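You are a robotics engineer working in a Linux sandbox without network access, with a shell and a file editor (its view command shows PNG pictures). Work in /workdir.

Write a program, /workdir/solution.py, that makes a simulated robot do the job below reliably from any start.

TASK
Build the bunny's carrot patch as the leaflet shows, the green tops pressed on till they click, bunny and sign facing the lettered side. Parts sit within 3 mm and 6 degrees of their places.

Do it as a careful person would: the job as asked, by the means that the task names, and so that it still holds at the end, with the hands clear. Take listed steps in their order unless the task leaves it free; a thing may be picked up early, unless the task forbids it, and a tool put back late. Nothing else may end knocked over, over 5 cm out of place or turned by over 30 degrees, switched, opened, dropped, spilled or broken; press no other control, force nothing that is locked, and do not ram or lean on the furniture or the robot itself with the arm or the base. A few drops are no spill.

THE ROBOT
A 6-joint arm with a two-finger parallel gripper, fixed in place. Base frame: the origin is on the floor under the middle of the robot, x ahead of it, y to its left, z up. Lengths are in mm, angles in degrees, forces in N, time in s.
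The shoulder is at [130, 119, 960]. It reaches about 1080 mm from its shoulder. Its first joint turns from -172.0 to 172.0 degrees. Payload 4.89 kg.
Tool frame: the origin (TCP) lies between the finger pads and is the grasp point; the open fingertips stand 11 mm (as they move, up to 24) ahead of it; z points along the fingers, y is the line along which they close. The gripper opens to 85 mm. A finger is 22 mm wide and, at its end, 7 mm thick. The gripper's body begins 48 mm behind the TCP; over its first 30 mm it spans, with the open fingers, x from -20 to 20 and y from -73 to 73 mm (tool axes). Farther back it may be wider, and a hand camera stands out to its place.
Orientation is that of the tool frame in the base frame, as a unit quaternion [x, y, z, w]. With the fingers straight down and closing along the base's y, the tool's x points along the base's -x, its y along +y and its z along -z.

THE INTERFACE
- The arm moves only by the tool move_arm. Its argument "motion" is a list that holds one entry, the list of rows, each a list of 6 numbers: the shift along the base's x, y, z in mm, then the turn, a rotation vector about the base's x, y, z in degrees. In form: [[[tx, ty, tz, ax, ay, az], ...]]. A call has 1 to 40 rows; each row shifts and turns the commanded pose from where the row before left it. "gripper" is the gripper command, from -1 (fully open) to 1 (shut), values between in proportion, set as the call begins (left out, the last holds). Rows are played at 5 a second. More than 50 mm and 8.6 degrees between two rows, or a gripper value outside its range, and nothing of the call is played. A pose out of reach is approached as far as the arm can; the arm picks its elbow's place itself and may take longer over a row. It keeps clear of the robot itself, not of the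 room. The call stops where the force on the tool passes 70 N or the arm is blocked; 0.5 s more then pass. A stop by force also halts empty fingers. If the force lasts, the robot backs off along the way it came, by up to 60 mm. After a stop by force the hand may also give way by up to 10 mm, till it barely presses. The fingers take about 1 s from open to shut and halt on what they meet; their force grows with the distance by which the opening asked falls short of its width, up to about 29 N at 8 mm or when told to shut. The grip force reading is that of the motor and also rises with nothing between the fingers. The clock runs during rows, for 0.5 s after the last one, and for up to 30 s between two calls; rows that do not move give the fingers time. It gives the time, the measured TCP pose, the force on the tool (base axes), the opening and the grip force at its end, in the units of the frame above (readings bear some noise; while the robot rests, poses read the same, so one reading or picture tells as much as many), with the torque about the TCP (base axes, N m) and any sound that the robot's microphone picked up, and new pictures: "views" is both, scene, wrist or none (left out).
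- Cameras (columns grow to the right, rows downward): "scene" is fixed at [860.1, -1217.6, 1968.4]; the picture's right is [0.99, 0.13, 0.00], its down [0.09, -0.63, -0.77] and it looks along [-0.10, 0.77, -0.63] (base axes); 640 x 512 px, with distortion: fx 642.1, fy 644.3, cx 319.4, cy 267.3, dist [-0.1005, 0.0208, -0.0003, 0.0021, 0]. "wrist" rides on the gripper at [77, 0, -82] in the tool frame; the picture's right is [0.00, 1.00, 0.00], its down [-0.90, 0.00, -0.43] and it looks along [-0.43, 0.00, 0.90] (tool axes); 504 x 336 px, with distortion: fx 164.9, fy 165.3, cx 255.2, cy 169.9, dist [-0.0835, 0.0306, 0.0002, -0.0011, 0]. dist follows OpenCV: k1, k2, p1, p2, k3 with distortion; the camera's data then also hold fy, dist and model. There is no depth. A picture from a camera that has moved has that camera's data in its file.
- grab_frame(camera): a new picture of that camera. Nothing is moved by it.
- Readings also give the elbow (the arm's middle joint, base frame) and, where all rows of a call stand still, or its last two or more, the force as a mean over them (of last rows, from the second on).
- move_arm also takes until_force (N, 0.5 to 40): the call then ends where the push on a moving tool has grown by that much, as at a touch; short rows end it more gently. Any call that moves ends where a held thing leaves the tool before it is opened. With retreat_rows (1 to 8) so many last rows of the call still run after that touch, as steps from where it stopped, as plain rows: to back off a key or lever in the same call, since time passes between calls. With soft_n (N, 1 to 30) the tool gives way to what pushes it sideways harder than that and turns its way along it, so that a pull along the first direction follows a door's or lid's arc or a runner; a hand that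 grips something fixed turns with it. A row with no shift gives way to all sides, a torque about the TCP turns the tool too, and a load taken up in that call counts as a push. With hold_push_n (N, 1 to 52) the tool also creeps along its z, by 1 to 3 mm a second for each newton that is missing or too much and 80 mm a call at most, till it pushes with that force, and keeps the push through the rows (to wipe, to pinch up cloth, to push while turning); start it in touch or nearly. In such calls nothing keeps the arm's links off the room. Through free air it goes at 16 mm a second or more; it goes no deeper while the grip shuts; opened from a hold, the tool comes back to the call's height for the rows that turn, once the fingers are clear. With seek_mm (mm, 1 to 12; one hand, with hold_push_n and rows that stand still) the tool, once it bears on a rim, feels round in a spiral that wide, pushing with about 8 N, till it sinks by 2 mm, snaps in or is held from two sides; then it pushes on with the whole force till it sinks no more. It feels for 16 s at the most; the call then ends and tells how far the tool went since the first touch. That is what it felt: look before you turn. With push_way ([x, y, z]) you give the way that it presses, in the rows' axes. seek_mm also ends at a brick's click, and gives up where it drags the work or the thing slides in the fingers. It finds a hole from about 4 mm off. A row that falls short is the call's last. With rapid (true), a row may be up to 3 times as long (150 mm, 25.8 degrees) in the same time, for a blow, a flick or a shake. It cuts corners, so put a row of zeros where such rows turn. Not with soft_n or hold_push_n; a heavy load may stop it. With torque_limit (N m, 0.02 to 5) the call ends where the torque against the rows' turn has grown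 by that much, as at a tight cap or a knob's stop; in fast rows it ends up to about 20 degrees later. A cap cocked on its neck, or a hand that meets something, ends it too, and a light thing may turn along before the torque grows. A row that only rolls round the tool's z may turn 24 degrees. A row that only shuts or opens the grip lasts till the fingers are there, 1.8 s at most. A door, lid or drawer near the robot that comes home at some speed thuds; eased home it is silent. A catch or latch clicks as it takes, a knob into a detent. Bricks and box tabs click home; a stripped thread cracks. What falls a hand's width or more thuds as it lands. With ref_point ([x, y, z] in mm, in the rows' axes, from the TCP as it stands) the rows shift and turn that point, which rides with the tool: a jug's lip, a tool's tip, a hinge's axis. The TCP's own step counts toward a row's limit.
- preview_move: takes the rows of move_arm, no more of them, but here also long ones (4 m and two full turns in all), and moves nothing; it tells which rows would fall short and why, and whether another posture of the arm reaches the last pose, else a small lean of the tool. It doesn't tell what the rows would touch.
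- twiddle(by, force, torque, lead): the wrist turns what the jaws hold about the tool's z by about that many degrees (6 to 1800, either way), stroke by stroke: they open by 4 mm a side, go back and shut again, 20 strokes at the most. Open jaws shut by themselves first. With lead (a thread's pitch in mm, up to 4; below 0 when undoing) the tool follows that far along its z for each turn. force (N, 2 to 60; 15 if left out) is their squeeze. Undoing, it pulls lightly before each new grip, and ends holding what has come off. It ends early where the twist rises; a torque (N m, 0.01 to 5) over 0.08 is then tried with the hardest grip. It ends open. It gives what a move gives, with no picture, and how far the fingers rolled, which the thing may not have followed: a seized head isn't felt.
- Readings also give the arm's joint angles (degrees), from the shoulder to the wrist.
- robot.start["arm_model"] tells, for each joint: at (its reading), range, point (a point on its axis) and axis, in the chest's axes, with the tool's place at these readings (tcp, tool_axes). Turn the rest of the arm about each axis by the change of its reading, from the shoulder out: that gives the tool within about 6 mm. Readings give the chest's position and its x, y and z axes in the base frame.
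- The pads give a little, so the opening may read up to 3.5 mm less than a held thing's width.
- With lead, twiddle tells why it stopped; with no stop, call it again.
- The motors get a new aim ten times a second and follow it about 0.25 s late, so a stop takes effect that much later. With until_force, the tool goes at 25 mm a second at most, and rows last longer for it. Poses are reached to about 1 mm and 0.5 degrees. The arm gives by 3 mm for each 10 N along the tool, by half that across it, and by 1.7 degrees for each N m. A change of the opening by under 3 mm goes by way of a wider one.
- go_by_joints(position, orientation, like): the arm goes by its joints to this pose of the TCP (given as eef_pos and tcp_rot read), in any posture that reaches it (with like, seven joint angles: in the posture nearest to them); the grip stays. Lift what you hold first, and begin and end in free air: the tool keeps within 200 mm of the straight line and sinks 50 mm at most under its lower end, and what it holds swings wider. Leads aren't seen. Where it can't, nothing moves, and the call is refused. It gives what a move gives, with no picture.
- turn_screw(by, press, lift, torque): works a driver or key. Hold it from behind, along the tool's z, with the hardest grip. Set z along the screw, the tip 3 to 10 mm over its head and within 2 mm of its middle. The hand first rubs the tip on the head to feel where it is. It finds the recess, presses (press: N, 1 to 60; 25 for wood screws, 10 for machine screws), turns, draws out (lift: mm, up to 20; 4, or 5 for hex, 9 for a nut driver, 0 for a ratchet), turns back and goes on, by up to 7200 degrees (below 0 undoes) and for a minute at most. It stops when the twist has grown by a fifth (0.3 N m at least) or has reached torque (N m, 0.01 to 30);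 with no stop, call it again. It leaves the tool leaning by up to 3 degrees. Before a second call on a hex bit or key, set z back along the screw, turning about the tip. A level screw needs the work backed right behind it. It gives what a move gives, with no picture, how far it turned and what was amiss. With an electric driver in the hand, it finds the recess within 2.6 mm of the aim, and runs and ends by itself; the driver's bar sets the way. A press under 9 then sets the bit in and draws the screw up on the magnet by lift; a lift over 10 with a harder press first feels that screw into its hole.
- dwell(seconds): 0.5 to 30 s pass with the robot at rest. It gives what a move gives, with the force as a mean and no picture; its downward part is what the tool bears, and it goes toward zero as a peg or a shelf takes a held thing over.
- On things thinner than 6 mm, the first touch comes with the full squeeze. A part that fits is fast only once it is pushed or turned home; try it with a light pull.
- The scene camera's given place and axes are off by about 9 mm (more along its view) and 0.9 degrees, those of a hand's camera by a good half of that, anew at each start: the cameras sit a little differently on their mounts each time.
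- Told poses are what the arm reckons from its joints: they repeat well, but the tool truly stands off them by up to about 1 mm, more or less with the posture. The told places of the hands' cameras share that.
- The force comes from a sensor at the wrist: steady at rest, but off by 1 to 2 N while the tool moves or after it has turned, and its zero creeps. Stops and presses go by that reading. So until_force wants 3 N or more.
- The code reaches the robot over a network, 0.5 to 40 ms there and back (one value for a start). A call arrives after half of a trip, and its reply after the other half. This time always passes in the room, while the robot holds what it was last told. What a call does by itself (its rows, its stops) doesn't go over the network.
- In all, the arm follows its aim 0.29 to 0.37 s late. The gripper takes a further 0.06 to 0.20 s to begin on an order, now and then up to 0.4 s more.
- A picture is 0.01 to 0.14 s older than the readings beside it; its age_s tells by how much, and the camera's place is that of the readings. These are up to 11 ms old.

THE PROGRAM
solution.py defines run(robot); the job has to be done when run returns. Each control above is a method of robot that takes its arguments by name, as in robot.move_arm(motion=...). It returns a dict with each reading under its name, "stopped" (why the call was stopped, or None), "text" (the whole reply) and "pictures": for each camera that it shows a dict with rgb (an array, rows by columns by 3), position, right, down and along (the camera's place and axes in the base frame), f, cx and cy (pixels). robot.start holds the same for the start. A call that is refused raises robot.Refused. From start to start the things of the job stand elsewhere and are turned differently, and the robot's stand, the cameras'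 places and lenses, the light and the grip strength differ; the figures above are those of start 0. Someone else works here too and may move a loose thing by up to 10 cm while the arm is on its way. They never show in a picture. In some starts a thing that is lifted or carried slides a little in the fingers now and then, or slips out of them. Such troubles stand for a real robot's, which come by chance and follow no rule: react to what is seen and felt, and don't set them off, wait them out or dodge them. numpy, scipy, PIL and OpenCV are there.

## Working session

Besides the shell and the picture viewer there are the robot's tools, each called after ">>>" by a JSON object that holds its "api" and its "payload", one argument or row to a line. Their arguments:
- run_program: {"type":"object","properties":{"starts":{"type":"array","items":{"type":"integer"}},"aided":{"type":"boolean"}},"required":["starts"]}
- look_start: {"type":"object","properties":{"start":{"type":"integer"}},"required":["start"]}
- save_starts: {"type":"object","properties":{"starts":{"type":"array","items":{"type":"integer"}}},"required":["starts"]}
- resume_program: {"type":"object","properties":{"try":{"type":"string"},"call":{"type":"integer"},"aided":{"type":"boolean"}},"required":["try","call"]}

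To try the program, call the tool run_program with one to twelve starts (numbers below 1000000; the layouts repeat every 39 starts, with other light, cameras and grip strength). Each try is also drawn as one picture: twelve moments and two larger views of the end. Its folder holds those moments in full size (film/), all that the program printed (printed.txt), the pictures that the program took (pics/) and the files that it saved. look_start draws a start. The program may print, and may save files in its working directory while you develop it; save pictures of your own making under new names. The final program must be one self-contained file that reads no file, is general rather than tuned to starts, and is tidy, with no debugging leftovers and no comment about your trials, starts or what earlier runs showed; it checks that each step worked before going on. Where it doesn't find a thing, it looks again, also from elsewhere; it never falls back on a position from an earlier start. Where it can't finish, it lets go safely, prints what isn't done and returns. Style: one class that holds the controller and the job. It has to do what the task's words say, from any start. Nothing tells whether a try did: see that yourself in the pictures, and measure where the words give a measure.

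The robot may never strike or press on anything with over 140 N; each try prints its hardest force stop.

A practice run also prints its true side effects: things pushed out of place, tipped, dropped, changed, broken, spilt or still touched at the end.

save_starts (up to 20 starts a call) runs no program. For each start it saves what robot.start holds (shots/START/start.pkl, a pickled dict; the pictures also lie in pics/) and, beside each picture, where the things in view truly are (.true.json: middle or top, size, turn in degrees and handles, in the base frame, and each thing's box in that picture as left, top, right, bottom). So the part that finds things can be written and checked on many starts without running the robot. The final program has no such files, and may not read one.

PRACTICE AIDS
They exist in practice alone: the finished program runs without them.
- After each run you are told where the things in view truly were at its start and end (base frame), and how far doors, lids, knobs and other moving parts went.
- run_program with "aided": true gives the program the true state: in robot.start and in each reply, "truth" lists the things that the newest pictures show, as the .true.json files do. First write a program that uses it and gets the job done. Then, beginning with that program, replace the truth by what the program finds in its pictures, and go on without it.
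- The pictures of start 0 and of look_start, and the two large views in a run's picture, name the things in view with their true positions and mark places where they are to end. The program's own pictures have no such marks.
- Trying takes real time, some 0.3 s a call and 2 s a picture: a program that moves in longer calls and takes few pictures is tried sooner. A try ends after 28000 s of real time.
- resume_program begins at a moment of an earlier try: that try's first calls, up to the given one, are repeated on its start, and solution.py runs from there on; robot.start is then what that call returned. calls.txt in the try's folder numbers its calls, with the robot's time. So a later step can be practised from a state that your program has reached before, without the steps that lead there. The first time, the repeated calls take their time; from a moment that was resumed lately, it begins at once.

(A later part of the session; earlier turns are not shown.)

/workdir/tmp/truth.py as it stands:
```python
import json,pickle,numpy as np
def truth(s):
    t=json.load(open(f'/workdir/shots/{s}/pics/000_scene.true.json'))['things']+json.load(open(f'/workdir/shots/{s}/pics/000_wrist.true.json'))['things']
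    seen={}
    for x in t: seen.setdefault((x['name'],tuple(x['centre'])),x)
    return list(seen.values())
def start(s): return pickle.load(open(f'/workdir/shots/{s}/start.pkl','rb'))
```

```bash
cd /workdir; cat src/50*.py src/60*.py
```

```text
    # ------------------------------------------------------------------ the survey

    def new_thing(self, kind, pose=np.eye(4), holder=None, depth=0.0):
        thing = Record(kind=kind, pose=pose.copy(), holder=holder, depth=depth, in_hand=None, noted=None, grasp=None,
                       failed_grasps=[], lost=False, front_known=SYMMETRY.get(kind) != 360, done=False)
        self.things.append(thing)
        return thing

    def forget(self, thing):
        self.things = [other for other in self.things if other is not thing and other.holder is not thing]

    def bearing(self, point):
        return float(np.degrees(np.arctan2(point[1] - SHOULDER[1], point[0] - SHOULDER[0])))

    def view_from_above(self, bearing, radius):
        self.travel(self.pose(SHOULDER[0], 0, self.table + 360, bearing) @ self.twist((radius, 0, 0), (0, -12, 0)) @ DOWN)
        return self.look()

    def viewpoint(self, target, heading, slope, distance):
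        """A tool pose above the parts whose camera sees the target along a heading, sloped from upright."""
        tool = self.pose(*target, heading) @ self.twist(turn=(0, 15 - slope, 0)) @ DOWN
        sight = np.array([-np.sin(np.radians(15)), 0, np.cos(np.radians(15))])
        tool = tool @ self.pose(*(-distance * sight - self.mount[:3, 3]))
        return self.column(self.within_reach(tool), self.load())[-1]

    def view_of(self, target, headings, slope=15.0, distance=270.0):
        """A picture of the target along the first heading that the arm can take, if any."""
        for heading in headings:
            for farther in (0, 50, 110):
                tool = self.viewpoint(target, heading, slope, distance + farther)
                if self.reachable(tool) and self.clearance([tool], self.reply['width'], self.load()) > 22:
                    if self.way_to(tool) is not None:
                        self.travel(tool)
                        return self.look()
        return None

    def fit(self, views, thing, spread, pivot=np.eye(4)):
        """Coarse search and least squares on the thing's edges, round its estimate."""
        self.align(views, thing, spread, pivot, 600)
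        return self.refine(views, thing, spread, pivot)

    def nearest(self, views, thing, count):
        """The views that show the thing largest."""
        points = self.apply(thing.pose, self.shapes[thing.kind].probes[0][2])
        sizes = [self.in_sight(view, points, [thing] + self.riders(thing)).mean() /
                 np.linalg.norm(self.eye(view)[:3, 3] - points[0]) for view in views]
        return [views[k] for k in np.argsort(sizes)[::-1][:count]]

    def locate(self, views, thing, centre, radius, yaws, count=3, screens=(), least=0.3):
        """Finds a thing that stands on the table: by its colours first, then by its edges."""
        before, best, best_merit = thing.pose, None, 0.0
        reach = self.shapes[thing.kind].high[0]
        spread = (4, 4, 0, 0, 0, 0 if thing.kind == 'carrot' else float(np.clip(250 / reach, 2, 14)))
        for score, pose in self.candidates(views, thing, centre, radius, [self.pose(z=self.table)], yaws, count, screens):
            self.shift(thing, pose)
            if score < least or self.overlaps(thing):
                continue
            near = self.nearest(views, thing, 3)
            support = self.fit(near, thing, spread).support
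            masks = [self.open_area(view, ()) for view in near]
            riding = [self.colour_score(near, masks, self.shapes[rider.kind].probes, rider.pose[None])[0]
                      for rider in self.riders(thing)]
            merit = score + support + (3 * np.mean(riding) if riding else 0)
            if support > 0.35 and merit > best_merit:
                best, best_merit = thing.pose, merit
        self.shift(thing, before if best is None else best)
        return best is not None

    def overlaps(self, thing):
        """Whether the thing's foot would lie inside another thing."""
        foot = self.apply(thing.pose, [(0, 0, 10)])
        return self.gaps(foot, 0, self.others(thing, *self.riders(thing)))[0] < 3

    def find_bed_and_leaflet(self):
        """Looks over the table from high up, from more places till both show."""
        tool = self.tool()
        self.follow([self.pose(z=max(0.0, self.table + 330 - tool[2, 3])) @ tool])
        bearings = (35, 0, -35) if self.bearing(tool[:3, 3]) > 0 else (-35, 0, 35)
        for extra, radius in ((bearings, 470), ((15, -18, -55), 530), ((-80, 65), 470)):
            self.overview += [self.view_from_above(bearing, radius) for bearing in extra]
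            self.learn_green(self.overview)
            self.things = []
            for kind, yaws in (('bed', range(0, 180, 12)), ('leaflet', range(-168, 0, 6))):
                screens, thing = list(self.things), self.new_thing(kind)
                found = self.candidates(self.overview, thing, (450, 0), 750, [self.pose(z=self.table)], yaws, 4, screens)
                if not found or found[0][0] < 0.55:
                    break
                thing.pose = found[0][1]
            else:
                self.bed, self.leaflet = self.things
                return
        raise Trouble('the bed or the leaflet is not to be seen')

    def calibrate(self):
        """Finds the hand camera's true mount, and the bed, from views all round the bed."""
        bed, views, poses = self.bed, [], []
        middle = self.apply(bed.pose, (0, 0, BED_TOP))
        for turn, slope in ((-140, 15), (-70, 35), (0, 45), (0, 0), (70, 35), (140, 15)):
            headings = self.bearing(middle) + turn * np.array([1, 0.8, 0.6])
            views.append(self.view_of(middle, headings, slope, 250))
        views = [view for view in views if view is not None]
        if len(views) < 3:
            raise Trouble('the bed can not be seen from enough sides')
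        self.solve_mount(views)
        self.overview += views

    def solve_mount(self, views):
        bed, corners = self.bed, self.box(-100, 100, -66, 66, 0, POST_TOP)
        for reach in (16, 5):
            start, seen = bed.pose, []
            for view in views:
                bed.pose = start
                self.align([view], bed, (reach, reach, reach, 0, 0, reach / 4), tries=3000)
                support = self.fit([view], bed, (3, 3, 3, 1, 1, 1)).support
                seen.append((view, support, self.apply(np.linalg.inv(self.eye(view)) @ bed.pose, corners)))
            off = self.untwist(np.linalg.inv(self.told_mount) @ self.mount)

            def misses(x):
                mount, pose = self.mount @ self.twist(x[:3], x[3:6]), start @ self.pose(*x[6:])
                gaps = [support ** 2 * (self.apply(view.tool @ mount, points) - self.apply(pose, corners))
                        for view, support, points in seen]
                return np.r_[np.ravel(gaps), (off + x[:6]) / MOUNT_SPREAD, (pose[2, 3] - TABLE) / 4]

            x = least_squares(misses, np.zeros(10), loss='soft_l1', f_scale=0.7).x
            self.mount, bed.pose = self.mount @ self.twist(x[:3], x[3:6]), start @ self.pose(*x[6:])
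            if self.hole_darkness(views, bed.pose @ self.pose(yaw=180)) > self.hole_darkness(views, bed.pose):
                bed.pose = bed.pose @ self.pose(yaw=180)
        for _ in range(3):
            fit = self.refine(views, bed, (2, 2, 2, 0, 0, 1), mount_spread=MOUNT_SPREAD, reaches=(2, 1.5, 1.2, 1.2))
        if fit.support < 0.5:
            raise Trouble('the pictures of the bed do not agree')
        self.table = bed.pose[2, 3]
        self.leaflet.pose[2, 3] = self.table

    def hole_darkness(self, views, pose):
        """How much darker the bed's holes are than their mirror places; the three round ones are in front."""
        holes = np.array([(x + u, y + v, BED_TOP) for x, y in CARROT_HOLES + (BUNNY_HOLE,)
                          for u, v in ((0, 0), (6, 0), (-6, 0), (0, 6), (0, -6))])
        return -np.mean([self.sample(view.log, self.project(view, self.apply(pose, holes))) for view in views])

    def find_holders(self):
        """Finds the two holders with the parts in them, and places the leaflet more exactly."""
        self.fit(self.nearest(self.overview, self.leaflet, 4), self.leaflet, (16, 16, 0, 0, 0, 3))
        self.rack, self.tray = self.new_thing('rack'), self.new_thing('tray')
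        for y, kind in RACK_SLOTS:
            self.new_thing(kind, self.pose(0, y, HOLDER_FLOOR), self.rack, RACK_TOP - HOLDER_FLOOR)
        for x, y in TRAY_PEGS:
            self.new_thing('top', self.pose(x, y, TRAY_TOP), self.tray, PEG_LENGTH)
        self.new_thing('sign', self.pose(*TRAY_SIGN, HOLDER_FLOOR), self.tray, TRAY_TOP - HOLDER_FLOOR)
        for holder in (self.tray, self.rack):
            for bearing in (None, -55, 55, -20, 20):
                if bearing is not None:
                    self.overview.append(self.view_from_above(bearing, 560))
                if self.locate(self.overview, holder, (450, 0), 750, range(0, 360, 12), 4):
                    break
            else:
                raise Trouble('a parts holder is not to be seen')

    def find_loose_parts(self):
        """Finds the carrots and the bunny, which stand anywhere round the bed and the holders."""
        missing, middle = ['carrot'] * 3 + ['bunny'], self.tray.pose[:3, 3]
        bearing = self.bearing(middle)
        rounds = ((((-90, 120), 0), ((130, 90), 30), ((130, -130), -30), ((-70, -170), 0)),
                  (((0, 0), 90), ((0, 0), -90), ((220, 0), 0), ((0, 300), 0)), (((0, 520), 0), ((0, -300), 40)))
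        for places in rounds:
            for (x, y), turn in places:
                target = self.apply(self.pose(*middle, bearing), (x, y, 40))
                view = self.view_of(target, bearing + np.array([turn, 0, -40, 40]), 15, 300)
                self.overview += [view] if view is not None else []
            for kind in list(missing):
                screens, thing = list(self.things), self.new_thing(kind)
                yaws = (0,) if kind == 'carrot' else range(0, 180, 20)
                if self.locate(self.overview, thing, self.bed.pose[:3, 3], 800, yaws, 4, screens):
                    missing.remove(kind)
                else:
                    self.forget(thing)
            if not missing:
                return
        raise Trouble('not to be seen: ' + ', '.join(missing))


    # ------------------------------------------------------------------ choosing a grasp and a place

    def grasps(self, thing, pose):
        """The ways to hold a part at this pose, the best first. A firm one has the pads on flat faces."""
        grasps = [Record(tool=self.pose(x, 0, z, yaw) @ self.twist(turn=(0, lean, 0)) @ DOWN @ self.pose(z=-PAD_AHEAD),
                         width=width, cost=cost + abs(lean) / 4, firm=width < 15, least_gap=LEAST_GAP)
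                  for x, z, yaws, width, cost in HOLDS[thing.kind] for yaw in yaws for lean in LEANS]
        up = pose[2, :3] * (thing.kind in ROUND, 1, 0)
        if np.linalg.norm(up) > 0.5:
            up /= np.linalg.norm(up)
            across = np.array([0, 0, 1.0]) if 'fence' in thing.kind else np.cross(up, (0, 0, 1))
            for (x, z, width, dip), lean, side in itertools.product(SIDE_HOLDS[thing.kind], SIDE_LEANS, (1, -1)):
                frame, slope = self.pose(x, 0, z), np.tan(np.radians(max(lean, 1)))
                frame[:3, :3] = np.c_[np.cross(side * across, up), side * across, up]
                corner = (min(dip / slope, 22) - dip * slope) / 2, 0, -dip
                tool = frame @ self.twist(corner, (0, lean, 0)) @ DOWN @ self.pose(11, 0, -self.finger_tip(width))
                grasps.append(Record(tool=tool, width=width, cost=abs(x) / 5 + abs(lean - 46) / 10, firm=False,
                                     least_gap=-0.5))
        return sorted(grasps, key=lambda grasp: grasp.cost)

    def way_cost(self, thing, pose, in_hand, grasp, play, depth=0.0):
        """How awkward it is for the hand to come to the part at this pose, or to leave it, laden or empty."""
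        tool, load, width = pose @ np.linalg.inv(in_hand), (thing.kind, in_hand), grasp.width + play
        if tool[2, 2] > -0.25 or not self.reachable(tool) or not self.reachable(self.pose(z=depth + 12) @ tool):
            return np.inf
        others = self.others(thing)
        if any(self.clearance([tool], opening, None, others) < grasp.least_gap for opening in (width, grasp.width)):
            return np.inf
        laden, empty = self.column(tool, load), self.column(tool)
        if not all(self.reachable(step) for step in laden + empty):
            return np.inf
        gap = self.clearance(laden + empty, width, None, others)
        drawn_in = [step for step in laden if not np.allclose(step[:2, 3], tool[:2, 3])]
        if drawn_in:
            gap = min(gap, self.clearance(drawn_in, width, load, others))
        if min(gap, self.clearance(empty, width, None, [Record(kind=thing.kind, pose=pose)])) < grasp.least_gap:
            return np.inf
        roll = abs(self.joints_for(tool)[0][5])
        return max(0.0, 12 + grasp.least_gap - gap) ** 2 / 6 + 0.3 * len(drawn_in) + roll / 200 + max(0, roll - 150) / 3

    def take_cost(self, thing, pose, grasp):
        failed = sum(np.allclose(grasp.tool, tool, atol=0.5) for tool in thing.failed_grasps)
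        return grasp.cost + 6 * failed + self.way_cost(thing, pose, np.linalg.inv(grasp.tool), grasp, TAKING_PLAY,
                                                       thing.depth)

    @staticmethod
    def seat_pose(seat, place):
        return place.pose if seat.holder is None else seat.holder.pose @ place.pose

    def place_cost(self, thing, in_hand, grasp, seat, place):
        pose = self.pose(z=place.short) @ self.seat_pose(seat, place)
        return place.short / 2 + self.way_cost(thing, pose, in_hand, grasp, LEAVING_PLAY, seat.depth - place.short)

    def best_place(self, thing, in_hand, grasp, seat, known=None):
        """The easiest of the seat's places for the part so held, and its cost."""
        known, costs = {} if known is None else known, []
        for place in seat.places:
            key = place.short, *(self.seat_pose(seat, place) @ np.linalg.inv(in_hand)).round(2).ravel()
            if key not in known:
                known[key] = self.place_cost(thing, in_hand, grasp, seat, place)
            costs.append(known[key])
        return seat.places[int(np.argmin(costs))], min(costs)

    def plan(self, thing, seat):
        """The best grasp with which the part can be both taken and set on the seat, and its cost."""
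        best, best_cost, known = None, MOST_COST, {}
        for grasp in self.grasps(thing, thing.pose):
            if grasp.cost >= best_cost:
                break
            cost = self.take_cost(thing, thing.pose, grasp)
            if cost < best_cost:
                cost += self.best_place(thing, np.linalg.inv(grasp.tool), grasp, seat, known)[1]
            if cost < best_cost:
                best, best_cost = grasp, cost
        return best, best_cost

    @staticmethod
    def new_seat(holder, poses, depth=0.0, shorts=(0,)):
        """Where a part is to stand: its poses in the holder's frame, and how deep it goes in there.

        Where the hand can't follow it all the way, the part is let go so much short and slides home.
        """
        return Record(holder=holder, depth=depth, places=[Record(pose=pose, short=short) for pose in poses
                                                          for short in shorts])

    def turns(self, pose, step):
        return [pose @ self.pose(yaw=yaw) for yaw in range(0, 360, step)]

    def steps(self):
        """The leaflet's steps in their order: the kind of part, and its seat."""
        def in_bed(kind, x, y, yaw=0, shorts=(0,)):
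            rim, depth = (POST_TOP, POST_TOP - BED_TOP) if 'fence' in kind else (BED_TOP, HOLE_DEPTH)
            poses = self.turns(self.pose(x, y, rim - depth, yaw), SYMMETRY[kind])
            return kind, self.new_seat(self.bed, poses, depth, shorts)

        yield in_bed('long fence', 0, 66)
        yield in_bed('short fence', -100, 0, 90)
        yield in_bed('short fence', 100, 0, 90)
        yield in_bed('sign', *SIGN_HOLE)
        yield in_bed('bunny', *BUNNY_HOLE)
        for hole in CARROT_HOLES:
            yield in_bed('carrot', *hole)
        for carrot in [thing for thing in self.riders(self.bed) if thing.kind == 'carrot']:
            pose = self.pose(z=CARROT_SHOULDER, yaw=self.yaw_of(self.bed.pose) - self.yaw_of(carrot.pose))
            yield 'top', self.new_seat(carrot, self.turns(pose, 18), PEG_LENGTH)
        yield in_bed('long fence', 0, -66, shorts=range(0, 41, 5))

    def free_spots(self, thing, count):
        """Places on the bare table, well within reach, with the most room round them."""
        spots = self.grid(range(150, 900, 25), range(-850, 851, 25), (self.table,))
        radius = np.linalg.norm(spots[:, :2] - SHOULDER[:2], axis=1)
        spots = spots[(radius > 380) & (radius < 820)]
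        poses = np.array([self.pose(*spot) for spot in spots])
        masks = [self.open_area(view, self.others(thing)) for view in self.overview]
        ring = self.lathe(((25, 0), (45 + 0.7 * self.shapes[thing.kind].high[0], 0)), 8)
        bare = np.min([self.colour_score(self.overview, masks, [('table', 1.0, points)], poses)
                       for points in ring.reshape(2, 8, 3).transpose(1, 0, 2)], 0)
        room = self.gaps(spots + (0, 0, 10), 0, self.others(thing))
        way = np.linalg.norm(spots - self.bed.pose[:3, 3], axis=1) + np.linalg.norm(spots - thing.pose[:3, 3], axis=1)
        merit = np.where((bare > 0.55 * bare.max()) & (room > 40), np.minimum(room, 110) - 0.1 * way, -np.inf)
        chosen = []
        while len(chosen) < count and np.isfinite(merit.max()):
            chosen.append(poses[np.argmax(merit)])
            merit[np.linalg.norm(spots - chosen[-1][:3, 3], axis=1) < 100] = -np.inf
        return chosen

    def has_room(self, thing, pose, holder=None):
        points = self.apply(pose, self.shapes[thing.kind].edges[::4, :3])
        return self.gaps(points, 0, self.others(thing, holder)).min() > 10

    def rests(self, thing):
        """Seats where a part can be set down to be taken in a better way, the most helpful first."""
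        def seats(holder, poses, depth=0.0):
            frame = np.eye(4) if holder is None else holder.pose
            poses = [pose for pose in poses if self.has_room(thing, frame @ pose, holder)]
            return [self.new_seat(holder, poses, depth)] if poses else []

        def easy_to_take(pose):
            steep = [grasp for grasp in self.grasps(thing, pose) if not grasp.firm and grasp.cost < 3]
            return any(self.take_cost(thing, pose, grasp) < 28 and (pose @ grasp.tool)[2, 2] > -0.75 for grasp in steep)

        spots = self.free_spots(thing, 4)
        if thing.kind == 'sign':
            yield from seats(self.tray, self.turns(self.pose(*TRAY_SIGN, HOLDER_FLOOR), 180), TRAY_TOP - HOLDER_FLOOR)
        for spot in spots * (thing.kind != 'sign' or thing.in_hand is not None):
            yield from seats(None, self.turns(spot, 30))
        if 'fence' in thing.kind:
            half = self.shapes[thing.kind].high[0]
            ends = [self.twist((-26.1 * side, 0, half), (0, 90 * side, 0)) for side in (1, -1)]
            slots = [turned for y, _ in RACK_SLOTS for x in (-25, 25)
                     for turned in self.turns(self.pose(x, y, HOLDER_FLOOR), 180)]
            yield from seats(self.rack, [slot @ end for slot in slots for end in ends], RACK_TOP - HOLDER_FLOOR)
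        up = (thing.pose if thing.in_hand is None else self.command @ thing.in_hand)[2, :3]
        lying = max(self.stances(thing.kind)[1:], key=lambda stance: stance[2, :3] @ up)
        for spot in spots:
            yield from seats(None, [pose @ lying for pose in self.turns(spot, 30) if easy_to_take(pose @ lying)])

    def stances(self, kind):
        """How a part rests on a flat ground at the origin: upright, then on its sides."""
        shape, stances = self.shapes[kind], [np.eye(4)]
        pitch = {'carrot': 85.1, 'top': 85.0}.get(kind, 90.0)
        for yaw in {'carrot': range(0, 360, 15), 'top': range(18, 360, 72)}.get(kind, (0, 180)):
            pose = self.twist(turn=(pitch, 0, 0)) @ self.pose(z=-shape.high[2] / 2, yaw=yaw)
            stances.append(self.pose(z=-self.apply(pose, shape.edges[:, :3])[:, 2].min()) @ pose)
        return stances
```

```bash
cd /workdir; cat src/70*.py src/80*.py; for f in tmp/mk.sh tmp/tails/*.py tmp/dev.py tmp/ed.py tmp/lg.py; do echo "#### $f"; cat $f; done
```

```text
    # ------------------------------------------------------------------ keeping track of things

    def base_of(self, thing):
        return thing if thing.holder is None else self.base_of(thing.holder)

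    def refit(self, views, thing, near, wide, pivot=np.eye(4)):
        """Fits a thing close to its estimate, or farther off if the pictures clearly speak for that."""
        def restore(pose, in_hand):
            self.shift(thing, pose)
            thing.in_hand = in_hand

        before = thing.pose, thing.in_hand
        stayed = self.refine(views, thing, near, pivot, reaches=(1.5, 1.5, 1.2, 1.2))
        close = thing.pose, thing.in_hand
        restore(*before)
        self.align(views, thing, wide, pivot)
        moved = self.refine(views, thing, np.maximum(near, 0.4 * np.array(wide)), pivot, reaches=(2, 1.5, 1.2, 1.2))
        if moved.support > stayed.support + 0.05:
            return moved
        restore(*close)
        return stayed

    def confirm(self, views, thing, near, wide):
        """Fits the thing round its estimate; it is missing if the pictures don't bear that out."""
        before = thing.pose
        fit = self.refit(views, thing, near, wide)
        if fit.amount < 20 or fit.support < 0.35:
            self.shift(thing, before)
            if fit.amount >= 20:
                raise Missing(thing)

    def track(self, views, thing):
        """Brings the estimates of a thing, and of what it stands in, up to date."""
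        base = self.base_of(thing)
        turn = {'carrot': 0, 'top': 3, 'bunny': 2}.get(base.kind, 0.3)
        self.confirm(views, base, (0.8, 0.8, 0.3, 0, 0, turn), (5, 5, 0, 0, 0, 4 * turn))
        if thing is not base:
            turn, lean = {'carrot': 0, 'top': 2}.get(thing.kind, 0.5), 2.5 if thing.kind == 'sign' else 0.3
            self.confirm(views, thing, (0.7, 0.7, 0.2, lean, 0.1, turn), (2.5, 2.5, 0, 2 * lean, 0, 3 * turn))

    def watch(self, view):
        """Checks that the things round the hand still stand where they did."""
        for thing in self.others(self.leaflet, *self.excused):
            if thing.holder is None and np.linalg.norm(thing.pose[:2, 3] - view.tool[:2, 3]) < 280:
                before = thing.pose
                fit = self.refine([view], thing, (2, 2, 0.5, 0, 0, 1), reaches=(3, 1.5))
                self.shift(thing, before)
                if fit.amount > 40 and fit.support < 0.3:
                    raise Missing(thing)

    def note_held(self, view):
        """Notes where the edges of the part just taken show, so that later pictures can be compared with this one."""
        thing = self.held
        edges = thing.noted = self.own_edges(view, thing)
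        if thing.kind in ROUND:
            self.refine([view], thing, (0.5, 0.3, 0.2, 1, 1, 0), self.pad_frame(view.tool))
        points, uv, normal, rate, _ = self.edge_geometry(view, thing, edges)
        miss, strength = self.find_edges(view, uv, normal, edges[:, 12:15], 1.2 if thing.kind in ROUND else 2.5)
        across = (np.abs(normal[:, 1]) > 0.8) | (thing.kind in ROUND)
        seen = across & (strength > 0.3) & self.in_sight(view, points, [thing])
        shift = np.einsum('nij,nj->ni', np.linalg.pinv(rate), (seen * miss)[:, None] * normal)
        edges[:, :3] += shift @ self.pose_in(view, thing)[:3, :3]
        if thing.kind not in ROUND:
            edges[:, 15] *= np.where(across, 2.0, 0.1)

    def pad_frame(self, tool):
        """The frame, on the held part, about which it slides and turns between the pads."""
        pads = np.linalg.inv(self.held.in_hand) @ self.pose(z=PAD_AHEAD)
        pads[:3, :3] = (tool @ self.held.in_hand)[:3, :3].T @ self.upright(tool)
        return pads

    def track_held(self, view):
        """Follows the held part as it slides or turns in the fingers, and tells whether it has."""
        thing, before = self.held, self.held.in_hand
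        free = np.array([1, 1, 1, 1, 1, 0.3]) if thing.kind in ROUND else np.array([1, 0.4, 1, 0.05, 1, 0.05])
        self.refit([view], thing, free * (0.3, 0.2, 0.4, 1, 1, 1), free * (1.5, 0.5, 9, 7, 7, 7), self.pad_frame(view.tool))
        corners = self.shapes[thing.kind].edges[:, :3]
        return np.abs(self.apply(thing.in_hand, corners) - self.apply(before, corners)).max() > 1.5

    @staticmethod
    def upright(tool):
        """Axes with y along the line on which the fingers close and z as near upright as may be."""
        x = np.cross(tool[:3, 1], (0, 0, 1))
        x /= np.linalg.norm(x)
        return np.c_[x, tool[:3, 1], np.cross(x, tool[:3, 1])]

    def front_shown(self, views, thing):
        """From -1 to 1: whether the pictures show the sign's writing or the bunny's belly on its -y side."""
        votes, amount = 0.0, 0.3
        for view in views:
            sight = self.apply(np.linalg.inv(thing.pose), self.eye(view)[:3, 3]) - (0, 0, 80)
            distance = np.linalg.norm(sight)
            if abs(sight[1]) < 0.3 * distance or distance > 480:
                continue
            y = (np.sign(sight[1]) * self.shapes[thing.kind].high[1],)
            if thing.kind == 'bunny':
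                mark, tint = self.grid((-4, 4), y, (42, 48, 54)), np.array([-0.6, 1.0, 2.8])
                ground = np.vstack([self.grid((-6, 6), y, (20, 72)), self.grid((-18, 18), y, (50,))])
            else:
                mark, tint = self.grid(range(-15, 16, 6), y, (109, 112, 118, 121)), np.array([0.9, -2.0, -2.4])
                ground = self.grid((-26, 26), y, (108, 115, 122))
            mark, ground = self.apply(thing.pose, mark), self.apply(thing.pose, ground)
            if self.in_sight(view, np.vstack([mark, ground]), [thing]).all():
                hues = self.hues(view)
                step = self.sample(hues, self.project(view, mark)).mean(0) - \
                    self.sample(hues, self.project(view, ground)).mean(0)
                weight = abs(sight[1]) / distance * (300 / distance) ** 2
                votes -= np.sign(sight[1]) * weight * np.clip(3 * (step @ tint - 0.5), -1, 1)
                amount += weight
        return votes / amount

    def find_front(self, thing):
        """Looks at the part from both sides and turns its estimate so that -y is its front."""
        middle, views = self.apply(thing.pose, (0, 0, 80)), []
        for side, slope in ((90, 45), (-90, 45), (90, 30), (-90, 30)):
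            view = self.view_of(middle, self.yaw_of(thing.pose) + side + np.array([0, 25, -25, 45, -45]), slope, 230)
            if view is not None:
                views.append(view)
                self.track([view], thing)
            vote = self.front_shown(views, thing)
            if abs(vote) > 0.5:
                break
        if abs(vote) < 0.2:
            raise Trouble(f'the front of the {thing.kind} can not be told')
        if vote < 0:
            thing.pose = thing.pose @ self.pose(yaw=180)
        thing.front_known = True

    def views_round(self, point, count=3):
        """Pictures of a place from several sides."""
        views = []
        for turn, slope in ((-100, 25), (0, 30), (100, 25), (-150, 10), (50, 45), (-50, 45))[:count]:
            views.append(self.view_of(point, self.bearing(point) + turn * np.array([1, 0.7, 0.4]), slope, 290))
        return [view for view in views if view is not None]

    def find_again(self, thing):
        """Looks for a thing that was moved, or that fell."""
        before = thing.pose
        centre = np.r_[before[:2, 3], self.table + 30]
        views = self.views_round(centre)
        if thing.holder is None and not thing.lost:
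            yaws = (0,) if thing.kind == 'carrot' else self.yaw_of(before) + np.arange(-84, 85, 12)
            screens = [other for other in self.others(thing) if self.base_of(other) is not thing]
            if self.locate(views, thing, centre, 130, yaws, 4, screens):
                if np.linalg.norm(thing.pose[:3, 3] - before[:3, 3]) < 4:
                    self.excused.append(thing)
                else:
                    thing.front_known = SYMMETRY.get(thing.kind) != 360
                return
        self.search(thing, views)

    def search(self, thing, views):
        self.views_round(np.r_[thing.pose[:2, 3], self.table + 30], 5)
        self.forget(thing)
        raise Trouble(f'the {thing.kind} is not to be found')

    # ------------------------------------------------------------------ taking and setting parts

    def way_down(self, goal):
        """The poses of the goal's column that lie below the tool, downwards."""
        poses = self.column(goal, self.load())
        return [step for step in poses[:0:-1][1::2] if step[2, 3] < self.command[2, 3] - 5] + poses[:1]

    def take(self, thing, grasp):
        """Grips the part."""
        self.travel(self.column(thing.pose @ grasp.tool)[-1])
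        self.set_width(grasp.width + TAKING_PLAY)
        view = self.look()
        self.track([view], thing)
        self.watch(view)
        self.go([step for step in self.column(thing.pose @ grasp.tool)[:4:-1][1::2]] +
                [thing.pose @ grasp.tool @ self.pose(z=-DRAW_BACK)])
        self.track([self.look()], thing)
        goal = thing.pose @ grasp.tool
        self.go([goal @ self.pose(z=-DRAW_BACK), goal], 5, until_force=6)
        self.set_width(0)
        if abs(self.reply['width'] - grasp.width) > 3:
            self.set_width(grasp.width + TAKING_PLAY)
            raise Missing(thing)
        miss = self.untwist(np.linalg.inv(self.tool()) @ goal)
        thing.in_hand = self.twist(miss[:3] * (1, 0, 1), miss[3:] * (0, 1, 0)) @ np.linalg.inv(grasp.tool)
        self.held, thing.holder, thing.width = thing, None, self.reply['width']
        self.note_held(self.look())

    def aim(self, seat, place, rise=0.0):
        """The tool pose that has the held part so far above its place."""
        return self.pose(z=rise) @ self.seat_pose(seat, place) @ np.linalg.inv(self.held.in_hand)

    def sight(self, seat):
        """Looks at the seat and at the held part; tells whether that has moved in the fingers."""
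        view = self.look()
        if seat.holder is not None:
            self.track([view], seat.holder)
        return view, self.track_held(view)

    def lower(self, seat, place, offset):
        """Lowers the held part till it touches. Gives the height that is then left above its place."""
        def down(*stages, force=4):
            poses, last = [], self.command[2, 3] - self.aim(seat, place)[2, 3]
            for rise, step in stages:
                if rise < last:
                    heights = np.linspace(last, rise, int(np.ceil((last - rise) / step)) + 1)[1:]
                    poses += [self.pose(*offset) @ self.aim(seat, place, height) for height in heights]
                    last = rise
            return self.follow(poses, until_force=force)

        entering, rest = (seat.depth - 7, 1.8), ((5, 4), (-12, 1.8))
        if seat.depth < 30:
            down(entering, *rest)
        elif not down(entering):
            down(*rest)
        return self.tool()[2, 3] - self.aim(seat, place)[2, 3]

    def set_down(self, seat):
        """Carries the held part to the seat, lowers it till it stands there, and lets go."""
        thing = self.held
        place = self.best_place(thing, thing.in_hand, thing.width, seat)[0]
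        self.travel(self.column(self.aim(seat, place), self.load())[-1])
        self.watch(self.sight(seat)[0])
        self.go(self.way_down(self.aim(seat, place, seat.depth + 18)))
        for offset in OFFSETS:
            self.sight(seat)
            offset = (self.upright(self.command) @ np.r_[offset, 0])[:2]
            self.go([self.pose(*offset) @ self.aim(seat, place, seat.depth + 5)])
            self.clicked = False
            height = self.lower(seat, place, offset)
            if thing.kind == 'top' and seat.holder is not None:
                if self.clicked or (height < seat.depth - 4 and self.press_on()):
                    break
            elif height < 2.5:
                break
            self.go([self.pose(z=seat.depth + 18 - height) @ self.command], 10)
        else:
            raise Trouble(f'the {thing.kind} does not go into its place')
        self.release(seat, place)

    def press_on(self):
        """Presses the held top on till it clicks, and tells whether it has."""
        for force in (8, 14, 24):
            if not self.clicked:
                self.follow([self.pose(z=-12) @ self.command], 1, until_force=force)
        return self.clicked

    def release(self, seat, place):
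        thing = self.held
        thing.pose, thing.holder, thing.depth = self.seat_pose(seat, place), seat.holder, seat.depth
        self.held = thing.in_hand = None
        self.set_width(thing.width + LEAVING_PLAY)
        self.go([self.command @ self.pose(z=-DRAW_BACK)], 10)

    def sits(self, thing, seat):
        """Whether the part is seen to stand in its place."""
        view = self.look()
        self.track([view], seat.holder)
        place = thing.pose
        fit = self.fit([view], thing, (0.6, 0.6, 5, 2.5, 1, 0 if thing.kind == 'carrot' else 1))
        middle = (0, 0, self.shapes[thing.kind].high[2] / 2)
        miss = np.linalg.norm(self.apply(thing.pose, middle) - self.apply(place, middle))
        if fit.support < 0.4:
            thing.pose = place
            raise Missing(thing)
        if miss < 2.2:
            thing.pose = place
        return miss < 2.2

    # ------------------------------------------------------------------ the job

    def advance(self, thing, seat):
        """Brings the part to its seat, or else to a rest on the way. Tells whether it now sits there."""
        if self.held is None and not thing.front_known:
            self.find_front(thing)
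        for target in itertools.chain([seat], self.rests(thing)):
            if self.held is None:
                grasp, cost = self.plan(thing, target)
            else:
                grasp, cost = None, self.best_place(thing, thing.in_hand, thing.width, target)[1]
            if cost < 50:
                if grasp is not None:
                    self.take(thing, grasp)
                self.set_down(target)
                return target is seat and self.sits(thing, seat)
        raise Trouble(f'there is no way to bring the {thing.kind} to its place')

    def install(self, kind, seat):
        """Does one step of the leaflet, with the part that is easiest to bring there."""
        parts = [thing for thing in self.things if thing.kind == kind and not thing.done]
        thing = min(parts, key=lambda part: self.plan(part, seat)[1] if len(parts) > 1 else 0)
        self.excused, missing = [], None
        for _ in range(4):
            try:
                if missing is not None:
                    self.find_again(missing)
                    missing = None
                if self.advance(thing, seat):
                    thing.done = True
                    return
            except Missing as trouble:
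                missing = trouble.thing
        raise Trouble(f'the {kind} could not be set in its place')

    def build(self):
        self.find_bed_and_leaflet()
        self.calibrate()
        self.find_holders()
        self.find_loose_parts()
        for kind, seat in self.steps():
            self.install(kind, seat)
#### tmp/mk.sh
#!/bin/bash
# usage: mk.sh [tail]  -> builds solution.py (tail = dbg.py + tails/<tail>.py); without: the final program
cd /workdir; cat src/*.py > solution.py
if [ -n "$1" ]; then cat tmp/tails/dbg.py tmp/tails/$1.py >> solution.py; else cat tmp/tails/final.py >> solution.py; fi
python3 -m py_compile solution.py && wc -l solution.py
#### tmp/tails/arm.py
def run(robot):
    j=Dbg(robot); L=[]
    j.follow([j.pose(520,-330,1000,-30)@DOWN])
    def mv(tag,rows,**k):
        a=j.tool(); j.play(rows,**k); L.append((tag,np.sum(rows,0),a,j.tool(),j.reply['joint angles']))
    Z=np.zeros(6); e=np.eye(6)
    for k in range(4): mv('zero',[Z])
    for k in range(12): mv('x',[e[0]*.3,Z])
    for k in range(8): mv('-x',[-e[0]*.3,Z])
    for k in range(10): mv('ry',[e[4]*.1,Z])
    for k in range(5): mv('down',[-e[2]]*6+[Z],until_force=4); mv('up',[e[2]*6,Z])
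    for k in range(5): mv('downZ',[-e[2]*6]+[Z]*8); mv('upZ',[e[2]*6]+[Z]*8)
    for k in range(10): mv('d1',[-e[2],Z])
    pickle.dump(L,open('arm.pkl','wb'))
#### tmp/tails/dbg.py

import pickle,time,traceback
KIND={'garden bed':'bed','short picket fence':'short fence','long picket fence':'long fence','wooden carrot':'carrot','wooden bunny':'bunny','carrot sign':'sign','carrot top':'top','parts holder':'tray','fence holder':'rack','leaflet':'leaflet'}
np.set_printoptions(precision=2,suppress=True,linewidth=200)
class Dbg(CarrotPatch):
    def __init__(s,robot):
        s.logf=open('log.txt','w'); s.nshot=0; s.truth={}; s.ncall=0; s.t0=time.time(); s.shotf=open('shots.pkl','wb'); s.depth=0
        super().__init__(robot)
    def log(s,*a): print(f'[{time.time()-s.t0:4.0f} c{s.ncall}]','  '*s.depth,*a,file=s.logf,flush=True)
    def state(s):
        ix={id(t):k for k,t in enumerate(s.things)}
        return dict(mount=s.mount.copy(),table=s.table,green=s.green,things=[{**t.__dict__,'pose':t.pose.copy(),'holder':ix.get(id(t.holder))} for t in s.things])
    def look(s):
        o=s.robot.grab_frame(camera='wrist'); s.ncall+=1
        if 'truth' in o: s.truth=o['truth']
        pickle.dump({**s.reply,**o,'state':s.state(),'call':s.ncall},s.shotf); s.shotf.flush()
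        v=s.make_view(o); v.n=s.nshot; s.nshot+=1; s.log('shot',v.n); return v
    def play(s,rows,**k):
        t0=s.command; s.ncall+=1
        try: r=super().play(rows,**k)
        except Missing as e: s.log('DROP',e.thing.kind,s.reply['eef_pos'],s.reply['stopped'],len(rows),k,'t',s.reply['clock']); raise
        o=s.reply
        g=t0.copy()
        for w in rows: g[:3,3]+=w[:3]; g[:3,:3]=s.twist(turn=w[3:])[:3,:3]@g[:3,:3]
        err=s.row(g,s.tool())
        extra={a:b for a,b in o.items() if a not in('stopped','text','clock','eef_pos','tcp_rot','wrist_force','wrist_torque','width','grip_force','joint angles','elbow','chest position','chest axes','pictures','truth','mean force') and not a.startswith(('joints allow','stopped in row'))}
        s.log('move',f"t{o['clock']:.0f}",len(rows),k or '','->',o['eef_pos'],'err',err.round(1),'F',o['wrist_force'],'T',o['wrist_torque'],'w',o['width'],o['grip_force'],r or '',extra or ''); return r
    def vs_truth(s,t,pose=None):
        pose=t.pose if pose is None else pose
        c=s.apply(pose,(0,0,s.shapes[t.kind].high[2]/2)); T=[x for x in s.truth if KIND.get(x['name'])==t.kind]
        if not T: return ''
        x=min(T,key=lambda x:np.linalg.norm(np.array(x['centre'])-c))
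        return f"vs truth {(c-x['centre']).round(1)} yaw {s.wrap(s.yaw_of(pose)-x['yaw']):.1f} tilt {s.tilt_of(pose):.1f}/{x['tilt']}"
    def fit(s,views,t,*a,**k):
        before=(t.pose if t.in_hand is None else t.in_hand).copy()
        r=super().fit(views,t,*a,**k); after=t.pose if t.in_hand is None else t.in_hand
        s.log('fit',t.kind,'(held)'*(t.in_hand is not None),[getattr(v,'n',-1) for v in views],f'sup {r.support:.2f} amt {r.amount:.0f} d',s.untwist(np.linalg.inv(before)@after).round(1),'e',r.error.round(1),s.vs_truth(t,s.pose_in(views[0],t))); return r
    def refit(s,views,t,*a,**k):
        if t.in_hand is not None: s.sups=[]; r=super().refit(views,t,*a,**k); s.log('hfit',*s.sups); return r
        before=t.pose.copy(); s.sups=[]; r=super().refit(views,t,*a,**k)
        s.log('fit',t.kind,[getattr(v,'n',-1) for v in views],'sup',*s.sups,f'amt {r.amount:.0f} d',s.untwist(np.linalg.inv(before)@t.pose).round(1),s.vs_truth(t)); return r
    sups=[]
    def track_held(s,view):
        t=s.held; b=t.in_hand.copy(); tr=s.vs_truth(t,view.tool@b); r=super().track_held(view)
        s.log('held',t.kind,view.n,'MOVED'*int(r),'d',s.untwist(np.linalg.inv(b)@t.in_hand).round(1),'before',tr,'after',s.vs_truth(t,view.tool@t.in_hand)); return r
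    def refine(s,views,t,spread,*a,**k):
        r=super().refine(views,t,spread,*a,**k)
        s.sups=s.sups+[f'{r.support:.2f}']
        if k.get('reaches')==(3,1.5): s.log('watch',t.kind,f'{r.support:.2f} {r.amount:.0f}')
        return r
    def plan(s,t,seat):
        g,c=super().plan(t,seat); s.log('plan',t.kind,t.pose[:2,3].round(),'->',getattr(seat.holder,'kind','table'),f'{c:.0f}','' if g is None else (g.width,g.tool[:3,3].round(),round(np.degrees(np.arcsin(g.tool[2,0]))))); return g,c
def traced(name):
    f=getattr(CarrotPatch,name)
    def g(s,*a,**k):
        s.log('>',name,*[getattr(x,'kind',x) for x in a if hasattr(x,'kind') or isinstance(x,str)]); s.depth+=1
        try:
            r=f(s,*a,**k)
            if isinstance(r,(bool,str,float,np.bool_)): s.log('=',r)
            return r
        except Trouble as e:
            if not hasattr(e,'told'): e.told=1; s.log('! TROUBLE',e)
            raise
        finally: s.depth-=1
    setattr(Dbg,name,g)
for name in 'find_bed_and_leaflet calibrate find_holders find_loose_parts locate install take set_down find_again search sits find_front front_shown press_on lower release check_all'.split():
    if hasattr(CarrotPatch,name): traced(name)
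#### tmp/tails/full.py
def run(robot):
    j=Dbg(robot)
    try: j.build()
    except Exception: j.log(traceback.format_exc()); print('EXC',traceback.format_exc()[-200:])
    j.look()
#### tmp/tails/stats.py
def run(robot):
    j=Dbg(robot); res=''
    try:
        j.find_bed_and_leaflet(); j.calibrate(); j.find_holders(); j.find_loose_parts()
        for kind,seat in j.steps():
            try: j.install(kind,seat); res+='+'
            except Trouble as e:
                res+='-'
                if j.held is not None: break
                for t in j.things:
                    if t.kind==kind and t.holder is seat.holder: t.done=True
    except Exception: j.log(traceback.format_exc()); print('EXC',traceback.format_exc()[-120:])
    print(res); j.look()
#### tmp/tails/survey.py

import pickle,time,traceback
KIND={'garden bed':'bed','short picket fence':'short fence','long picket fence':'long fence','wooden carrot':'carrot','wooden bunny':'bunny','carrot sign':'sign','carrot top':'top','parts holder':'tray','fence holder':'rack','leaflet':'leaflet'}
np.set_printoptions(precision=2,suppress=True,linewidth=200)
class Dbg(CarrotPatch):
    def __init__(s,robot):
        s.logf=open('log.txt','w'); s.nshot=0; s.truth={}; s.ncall=0; s.t0=time.time(); s.shotf=open('shots.pkl','wb'); s.depth=0
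        super().__init__(robot)
    def log(s,*a): print(f'[{time.time()-s.t0:4.0f} c{s.ncall}]','  '*s.depth,*a,file=s.logf,flush=True)
    def state(s):
        ix={id(t):k for k,t in enumerate(s.things)}
        return dict(mount=s.mount.copy(),table=s.table,green=s.green,things=[{**t.__dict__,'pose':t.pose.copy(),'holder':ix.get(id(t.holder))} for t in s.things])
    def look(s):
        o=s.robot.grab_frame(camera='wrist'); s.ncall+=1
        if 'truth' in o: s.truth=o['truth']
        pickle.dump({**s.reply,**o,'state':s.state(),'call':s.ncall},s.shotf); s.shotf.flush()
        v=s.make_view(o); v.n=s.nshot; s.nshot+=1; s.log('shot',v.n); return v
    def play(s,rows,**k):
        r=super().play(rows,**k); s.ncall+=1; o=s.reply
        extra={a:b for a,b in o.items() if a not in('stopped','text','clock','eef_pos','tcp_rot','wrist_force','wrist_torque','width','grip_force','joint angles','elbow','chest position','chest axes','pictures','truth','mean force') and not a.startswith('joints allow')}
        s.log('move',len(rows),k,'->',o['eef_pos'],'F',o['wrist_force'],'w',o['width'],o['grip_force'],r or '',extra or ''); return r
    def vs_truth(s,t,pose=None):
        pose=t.pose if pose is None else pose
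        c=s.apply(pose,(0,0,s.shapes[t.kind].high[2]/2)); T=[x for x in s.truth if KIND.get(x['name'])==t.kind]
        if not T: return ''
        x=min(T,key=lambda x:np.linalg.norm(np.array(x['centre'])-c))
        return f"vs truth {(c-x['centre']).round(1)} yaw {s.wrap(s.yaw_of(pose)-x['yaw']):.1f} tilt {s.tilt_of(pose):.1f}/{x['tilt']}"
    def fit(s,views,t,*a,**k):
        before=(t.pose if t.in_hand is None else t.in_hand).copy()
        r=super().fit(views,t,*a,**k); after=t.pose if t.in_hand is None else t.in_hand
        s.log('fit',t.kind,'(held)'*(t.in_hand is not None),[getattr(v,'n',-1) for v in views],f'sup {r.support:.2f} amt {r.amount:.0f} d',s.untwist(np.linalg.inv(before)@after).round(1),s.vs_truth(t,s.pose_in(views[0],t))); return r
def traced(name):
    f=getattr(CarrotPatch,name)
    def g(s,*a,**k):
        s.log('>',name,*[getattr(x,'kind','') for x in a if hasattr(x,'kind')]); s.depth+=1
        try:
            r=f(s,*a,**k)
            if isinstance(r,(bool,str,float,np.bool_)): s.log('=',r)
            return r
        except Trouble as e: s.log('! TROUBLE',e); raise
        finally: s.depth-=1
    setattr(Dbg,name,g)
for name in 'find_bed_and_leaflet calibrate find_holders find_loose_parts locate install fetch seat refind check_seat find_front press_on recover stand_down release check_all watch'.split():
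    if hasattr(CarrotPatch,name): traced(name)
def run(robot):
    j=Dbg(robot)
    try:
        j.find_bed_and_leaflet(); j.calibrate(); j.log('mount',j.untwist(np.linalg.inv(j.told_mount)@j.mount),j.table); j.find_holders(); j.find_loose_parts()
    except Exception: j.log(traceback.format_exc())
    j.look()
#### tmp/dev.py
import sys,glob,pickle,types,numpy as np,cv2
sys.path.insert(0,'/workdir/tmp')
from truth import *
np.set_printoptions(precision=2,suppress=True,linewidth=170)
src=''.join(open(f).read() for f in sorted(glob.glob('/workdir/src/*.py')))
open('/workdir/tmp/built.py','w').write(src)
import built as M
from built import *
def make(s): return CarrotPatch(types.SimpleNamespace(start=start(s)))
def thing(kind,pose,in_hand=None): return Record(kind=kind,pose=pose,in_hand=in_hand,holder=None,done=False)
def shots(run):
    f=open(f"/workdir/runs/{run}/shots.pkl","rb"); out=[]
    while True:
        try: o=pickle.load(f)
        except EOFError: return out
        if isinstance(o,list): return o
        out.append(o)
def overlay(j,view,things,k=3,gain=1.3,hand=False,crop=None):
    im=cv2.resize(np.clip(view.rgb[...,::-1]*gain,0,255).astype(np.uint8),None,fx=k,fy=k,interpolation=cv2.INTER_CUBIC)
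    allp=[]
    if hand:
        for b in j.finger_solids(view.width):
            h=b.hull
            for f,c in enumerate(h.simplices):
                for q,o in enumerate(h.neighbors[f]):
                    if h.equations[f,:3]@h.equations[o,:3]<0.999:
                        a,c2=h.points[np.delete(c,q)]
                        for u in j.project(view,j.apply(view.tool,np.linspace(a,c2,30))):
                            cv2.circle(im,(int((u[0]+.5)*k),int((u[1]+.5)*k)),0,(255,200,0),-1)
    for t in things:
        e=j.visible_edges(view,t)
        if not len(e): continue
        _,uv,n,_,_=j.edge_geometry(view,t,e); m,s=j.find_edges(view,uv,n,e[:,12:15],1.2); allp.append(uv)
        for u,a,b in zip(uv,m,s):
            cv2.circle(im,(int((u[0]+.5)*k),int((u[1]+.5)*k)),1 if k>2 else 0,(0,255,0) if abs(a)<.7 and b>.3 else (0,0,255),-1)
    if crop:
        c=(np.vstack(allp).min(0)+np.vstack(allp).max(0))/2*k if allp else np.array(im.shape[1::-1])/2
        x0=int(np.clip(c[0]-crop[0]/2,0,im.shape[1]-crop[0])); y0=int(np.clip(c[1]-crop[1]/2,0,im.shape[0]-crop[1]))
        im=im[y0:y0+crop[1],x0:x0+crop[0]]
    return cv2.rotate(im,cv2.ROTATE_180)
def tile(ims,n,path='/workdir/tmp/a.png'):
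    ims=list(ims)
    while len(ims)%n: ims.append(ims[0]*0)
    cv2.imwrite(path,np.vstack([np.hstack(ims[i:i+n]) for i in range(0,len(ims),n)]))

def restore(j,o):
    st=o['state']; j.mount=st['mount']; j.table=st['table']; j.green=st['green']; j.reply=o
    j.things=[Record(**t) for t in st['things']]
    for t in j.things:
        t.pose=t.pose.copy()
        if t.holder is not None: t.holder=j.things[t.holder]
        if t.kind in('bed','rack','tray','leaflet'): setattr(j,t.kind,t)
    j.held=next((t for t in j.things if t.in_hand is not None),None)
def load(run):
    S=shots(run); s=int(run.split('start')[1].split('_')[0])
    j=make(s%39); o=S[0]; d=o['pictures']['wrist']
    return j,S

def view(j,o):
    j.reply=o; return j.make_view(o)
#### tmp/ed.py
def sub(f,a,b,n=1):
    f='/workdir/src/'+f if '/' not in f else '/workdir/'+f
    s=open(f).read(); assert s.count(a)>=1,(f,a); open(f,'w').write(s.replace(a,b) if n==0 else s.replace(a,b,n))
def redef(f,name,new):
    import re
    f='/workdir/src/'+f; s=open(f).read()
    m=re.search(r'^(    @staticmethod\n)?    def '+name+r'\(.*?(?=^    (?:def |@|# ---)|\Z)',s,re.S|re.M); assert m,name
    new=new.strip('\n')+'\n\n' if new.strip() else ''
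    s=s[:m.start()]+new+s[m.end():]
    open(f,'w').write(s.rstrip('\n')+'\n')
#### tmp/lg.py
import sys,re
# usage: lg.py run [from_call to_call] [regex]
run=sys.argv[1]; a=int(sys.argv[2]) if len(sys.argv)>2 else 0; b=int(sys.argv[3]) if len(sys.argv)>3 else 10**6; pat=sys.argv[4] if len(sys.argv)>4 else '.'
c=0
for l in open(f'/workdir/runs/{run}/log.txt'):
    m=re.match(r'\[\s*(\d+) c(\d+)\]\s*(.*)',l)
    if m: c=int(m[2]); l=m[3]
    if a<=c<=b and re.search(pat,l) and not l.startswith('shot'):
        l=re.sub(r'\s+',' ',l).replace('[ ','[').replace(' ]',']').replace("{'until_force': ",'{uf').replace('-0. ','0 ').replace('0. ','0 ').replace('-0.]','0]').replace('0.]','0]')
        l=re.sub(r" T \[[^\]]*\]",'',l) if 'T' not in sys.argv[5:] else l
        l=re.sub(r" e \[[^\]]*\]",'',l) if 'e' not in sys.argv[5:] else l
        l=re.sub(r"stopped in row (\d+): the force on the tool changed.*?(\{|$)",r'TOUCH\1 \2',l)
        l=re.sub(r"'gripper': (-?\d\.\d\d)\d*",r'g\1',l)
        l=re.sub(r"\{.stopped in row.*","",l); print(f"c{c}",l[:200])
```

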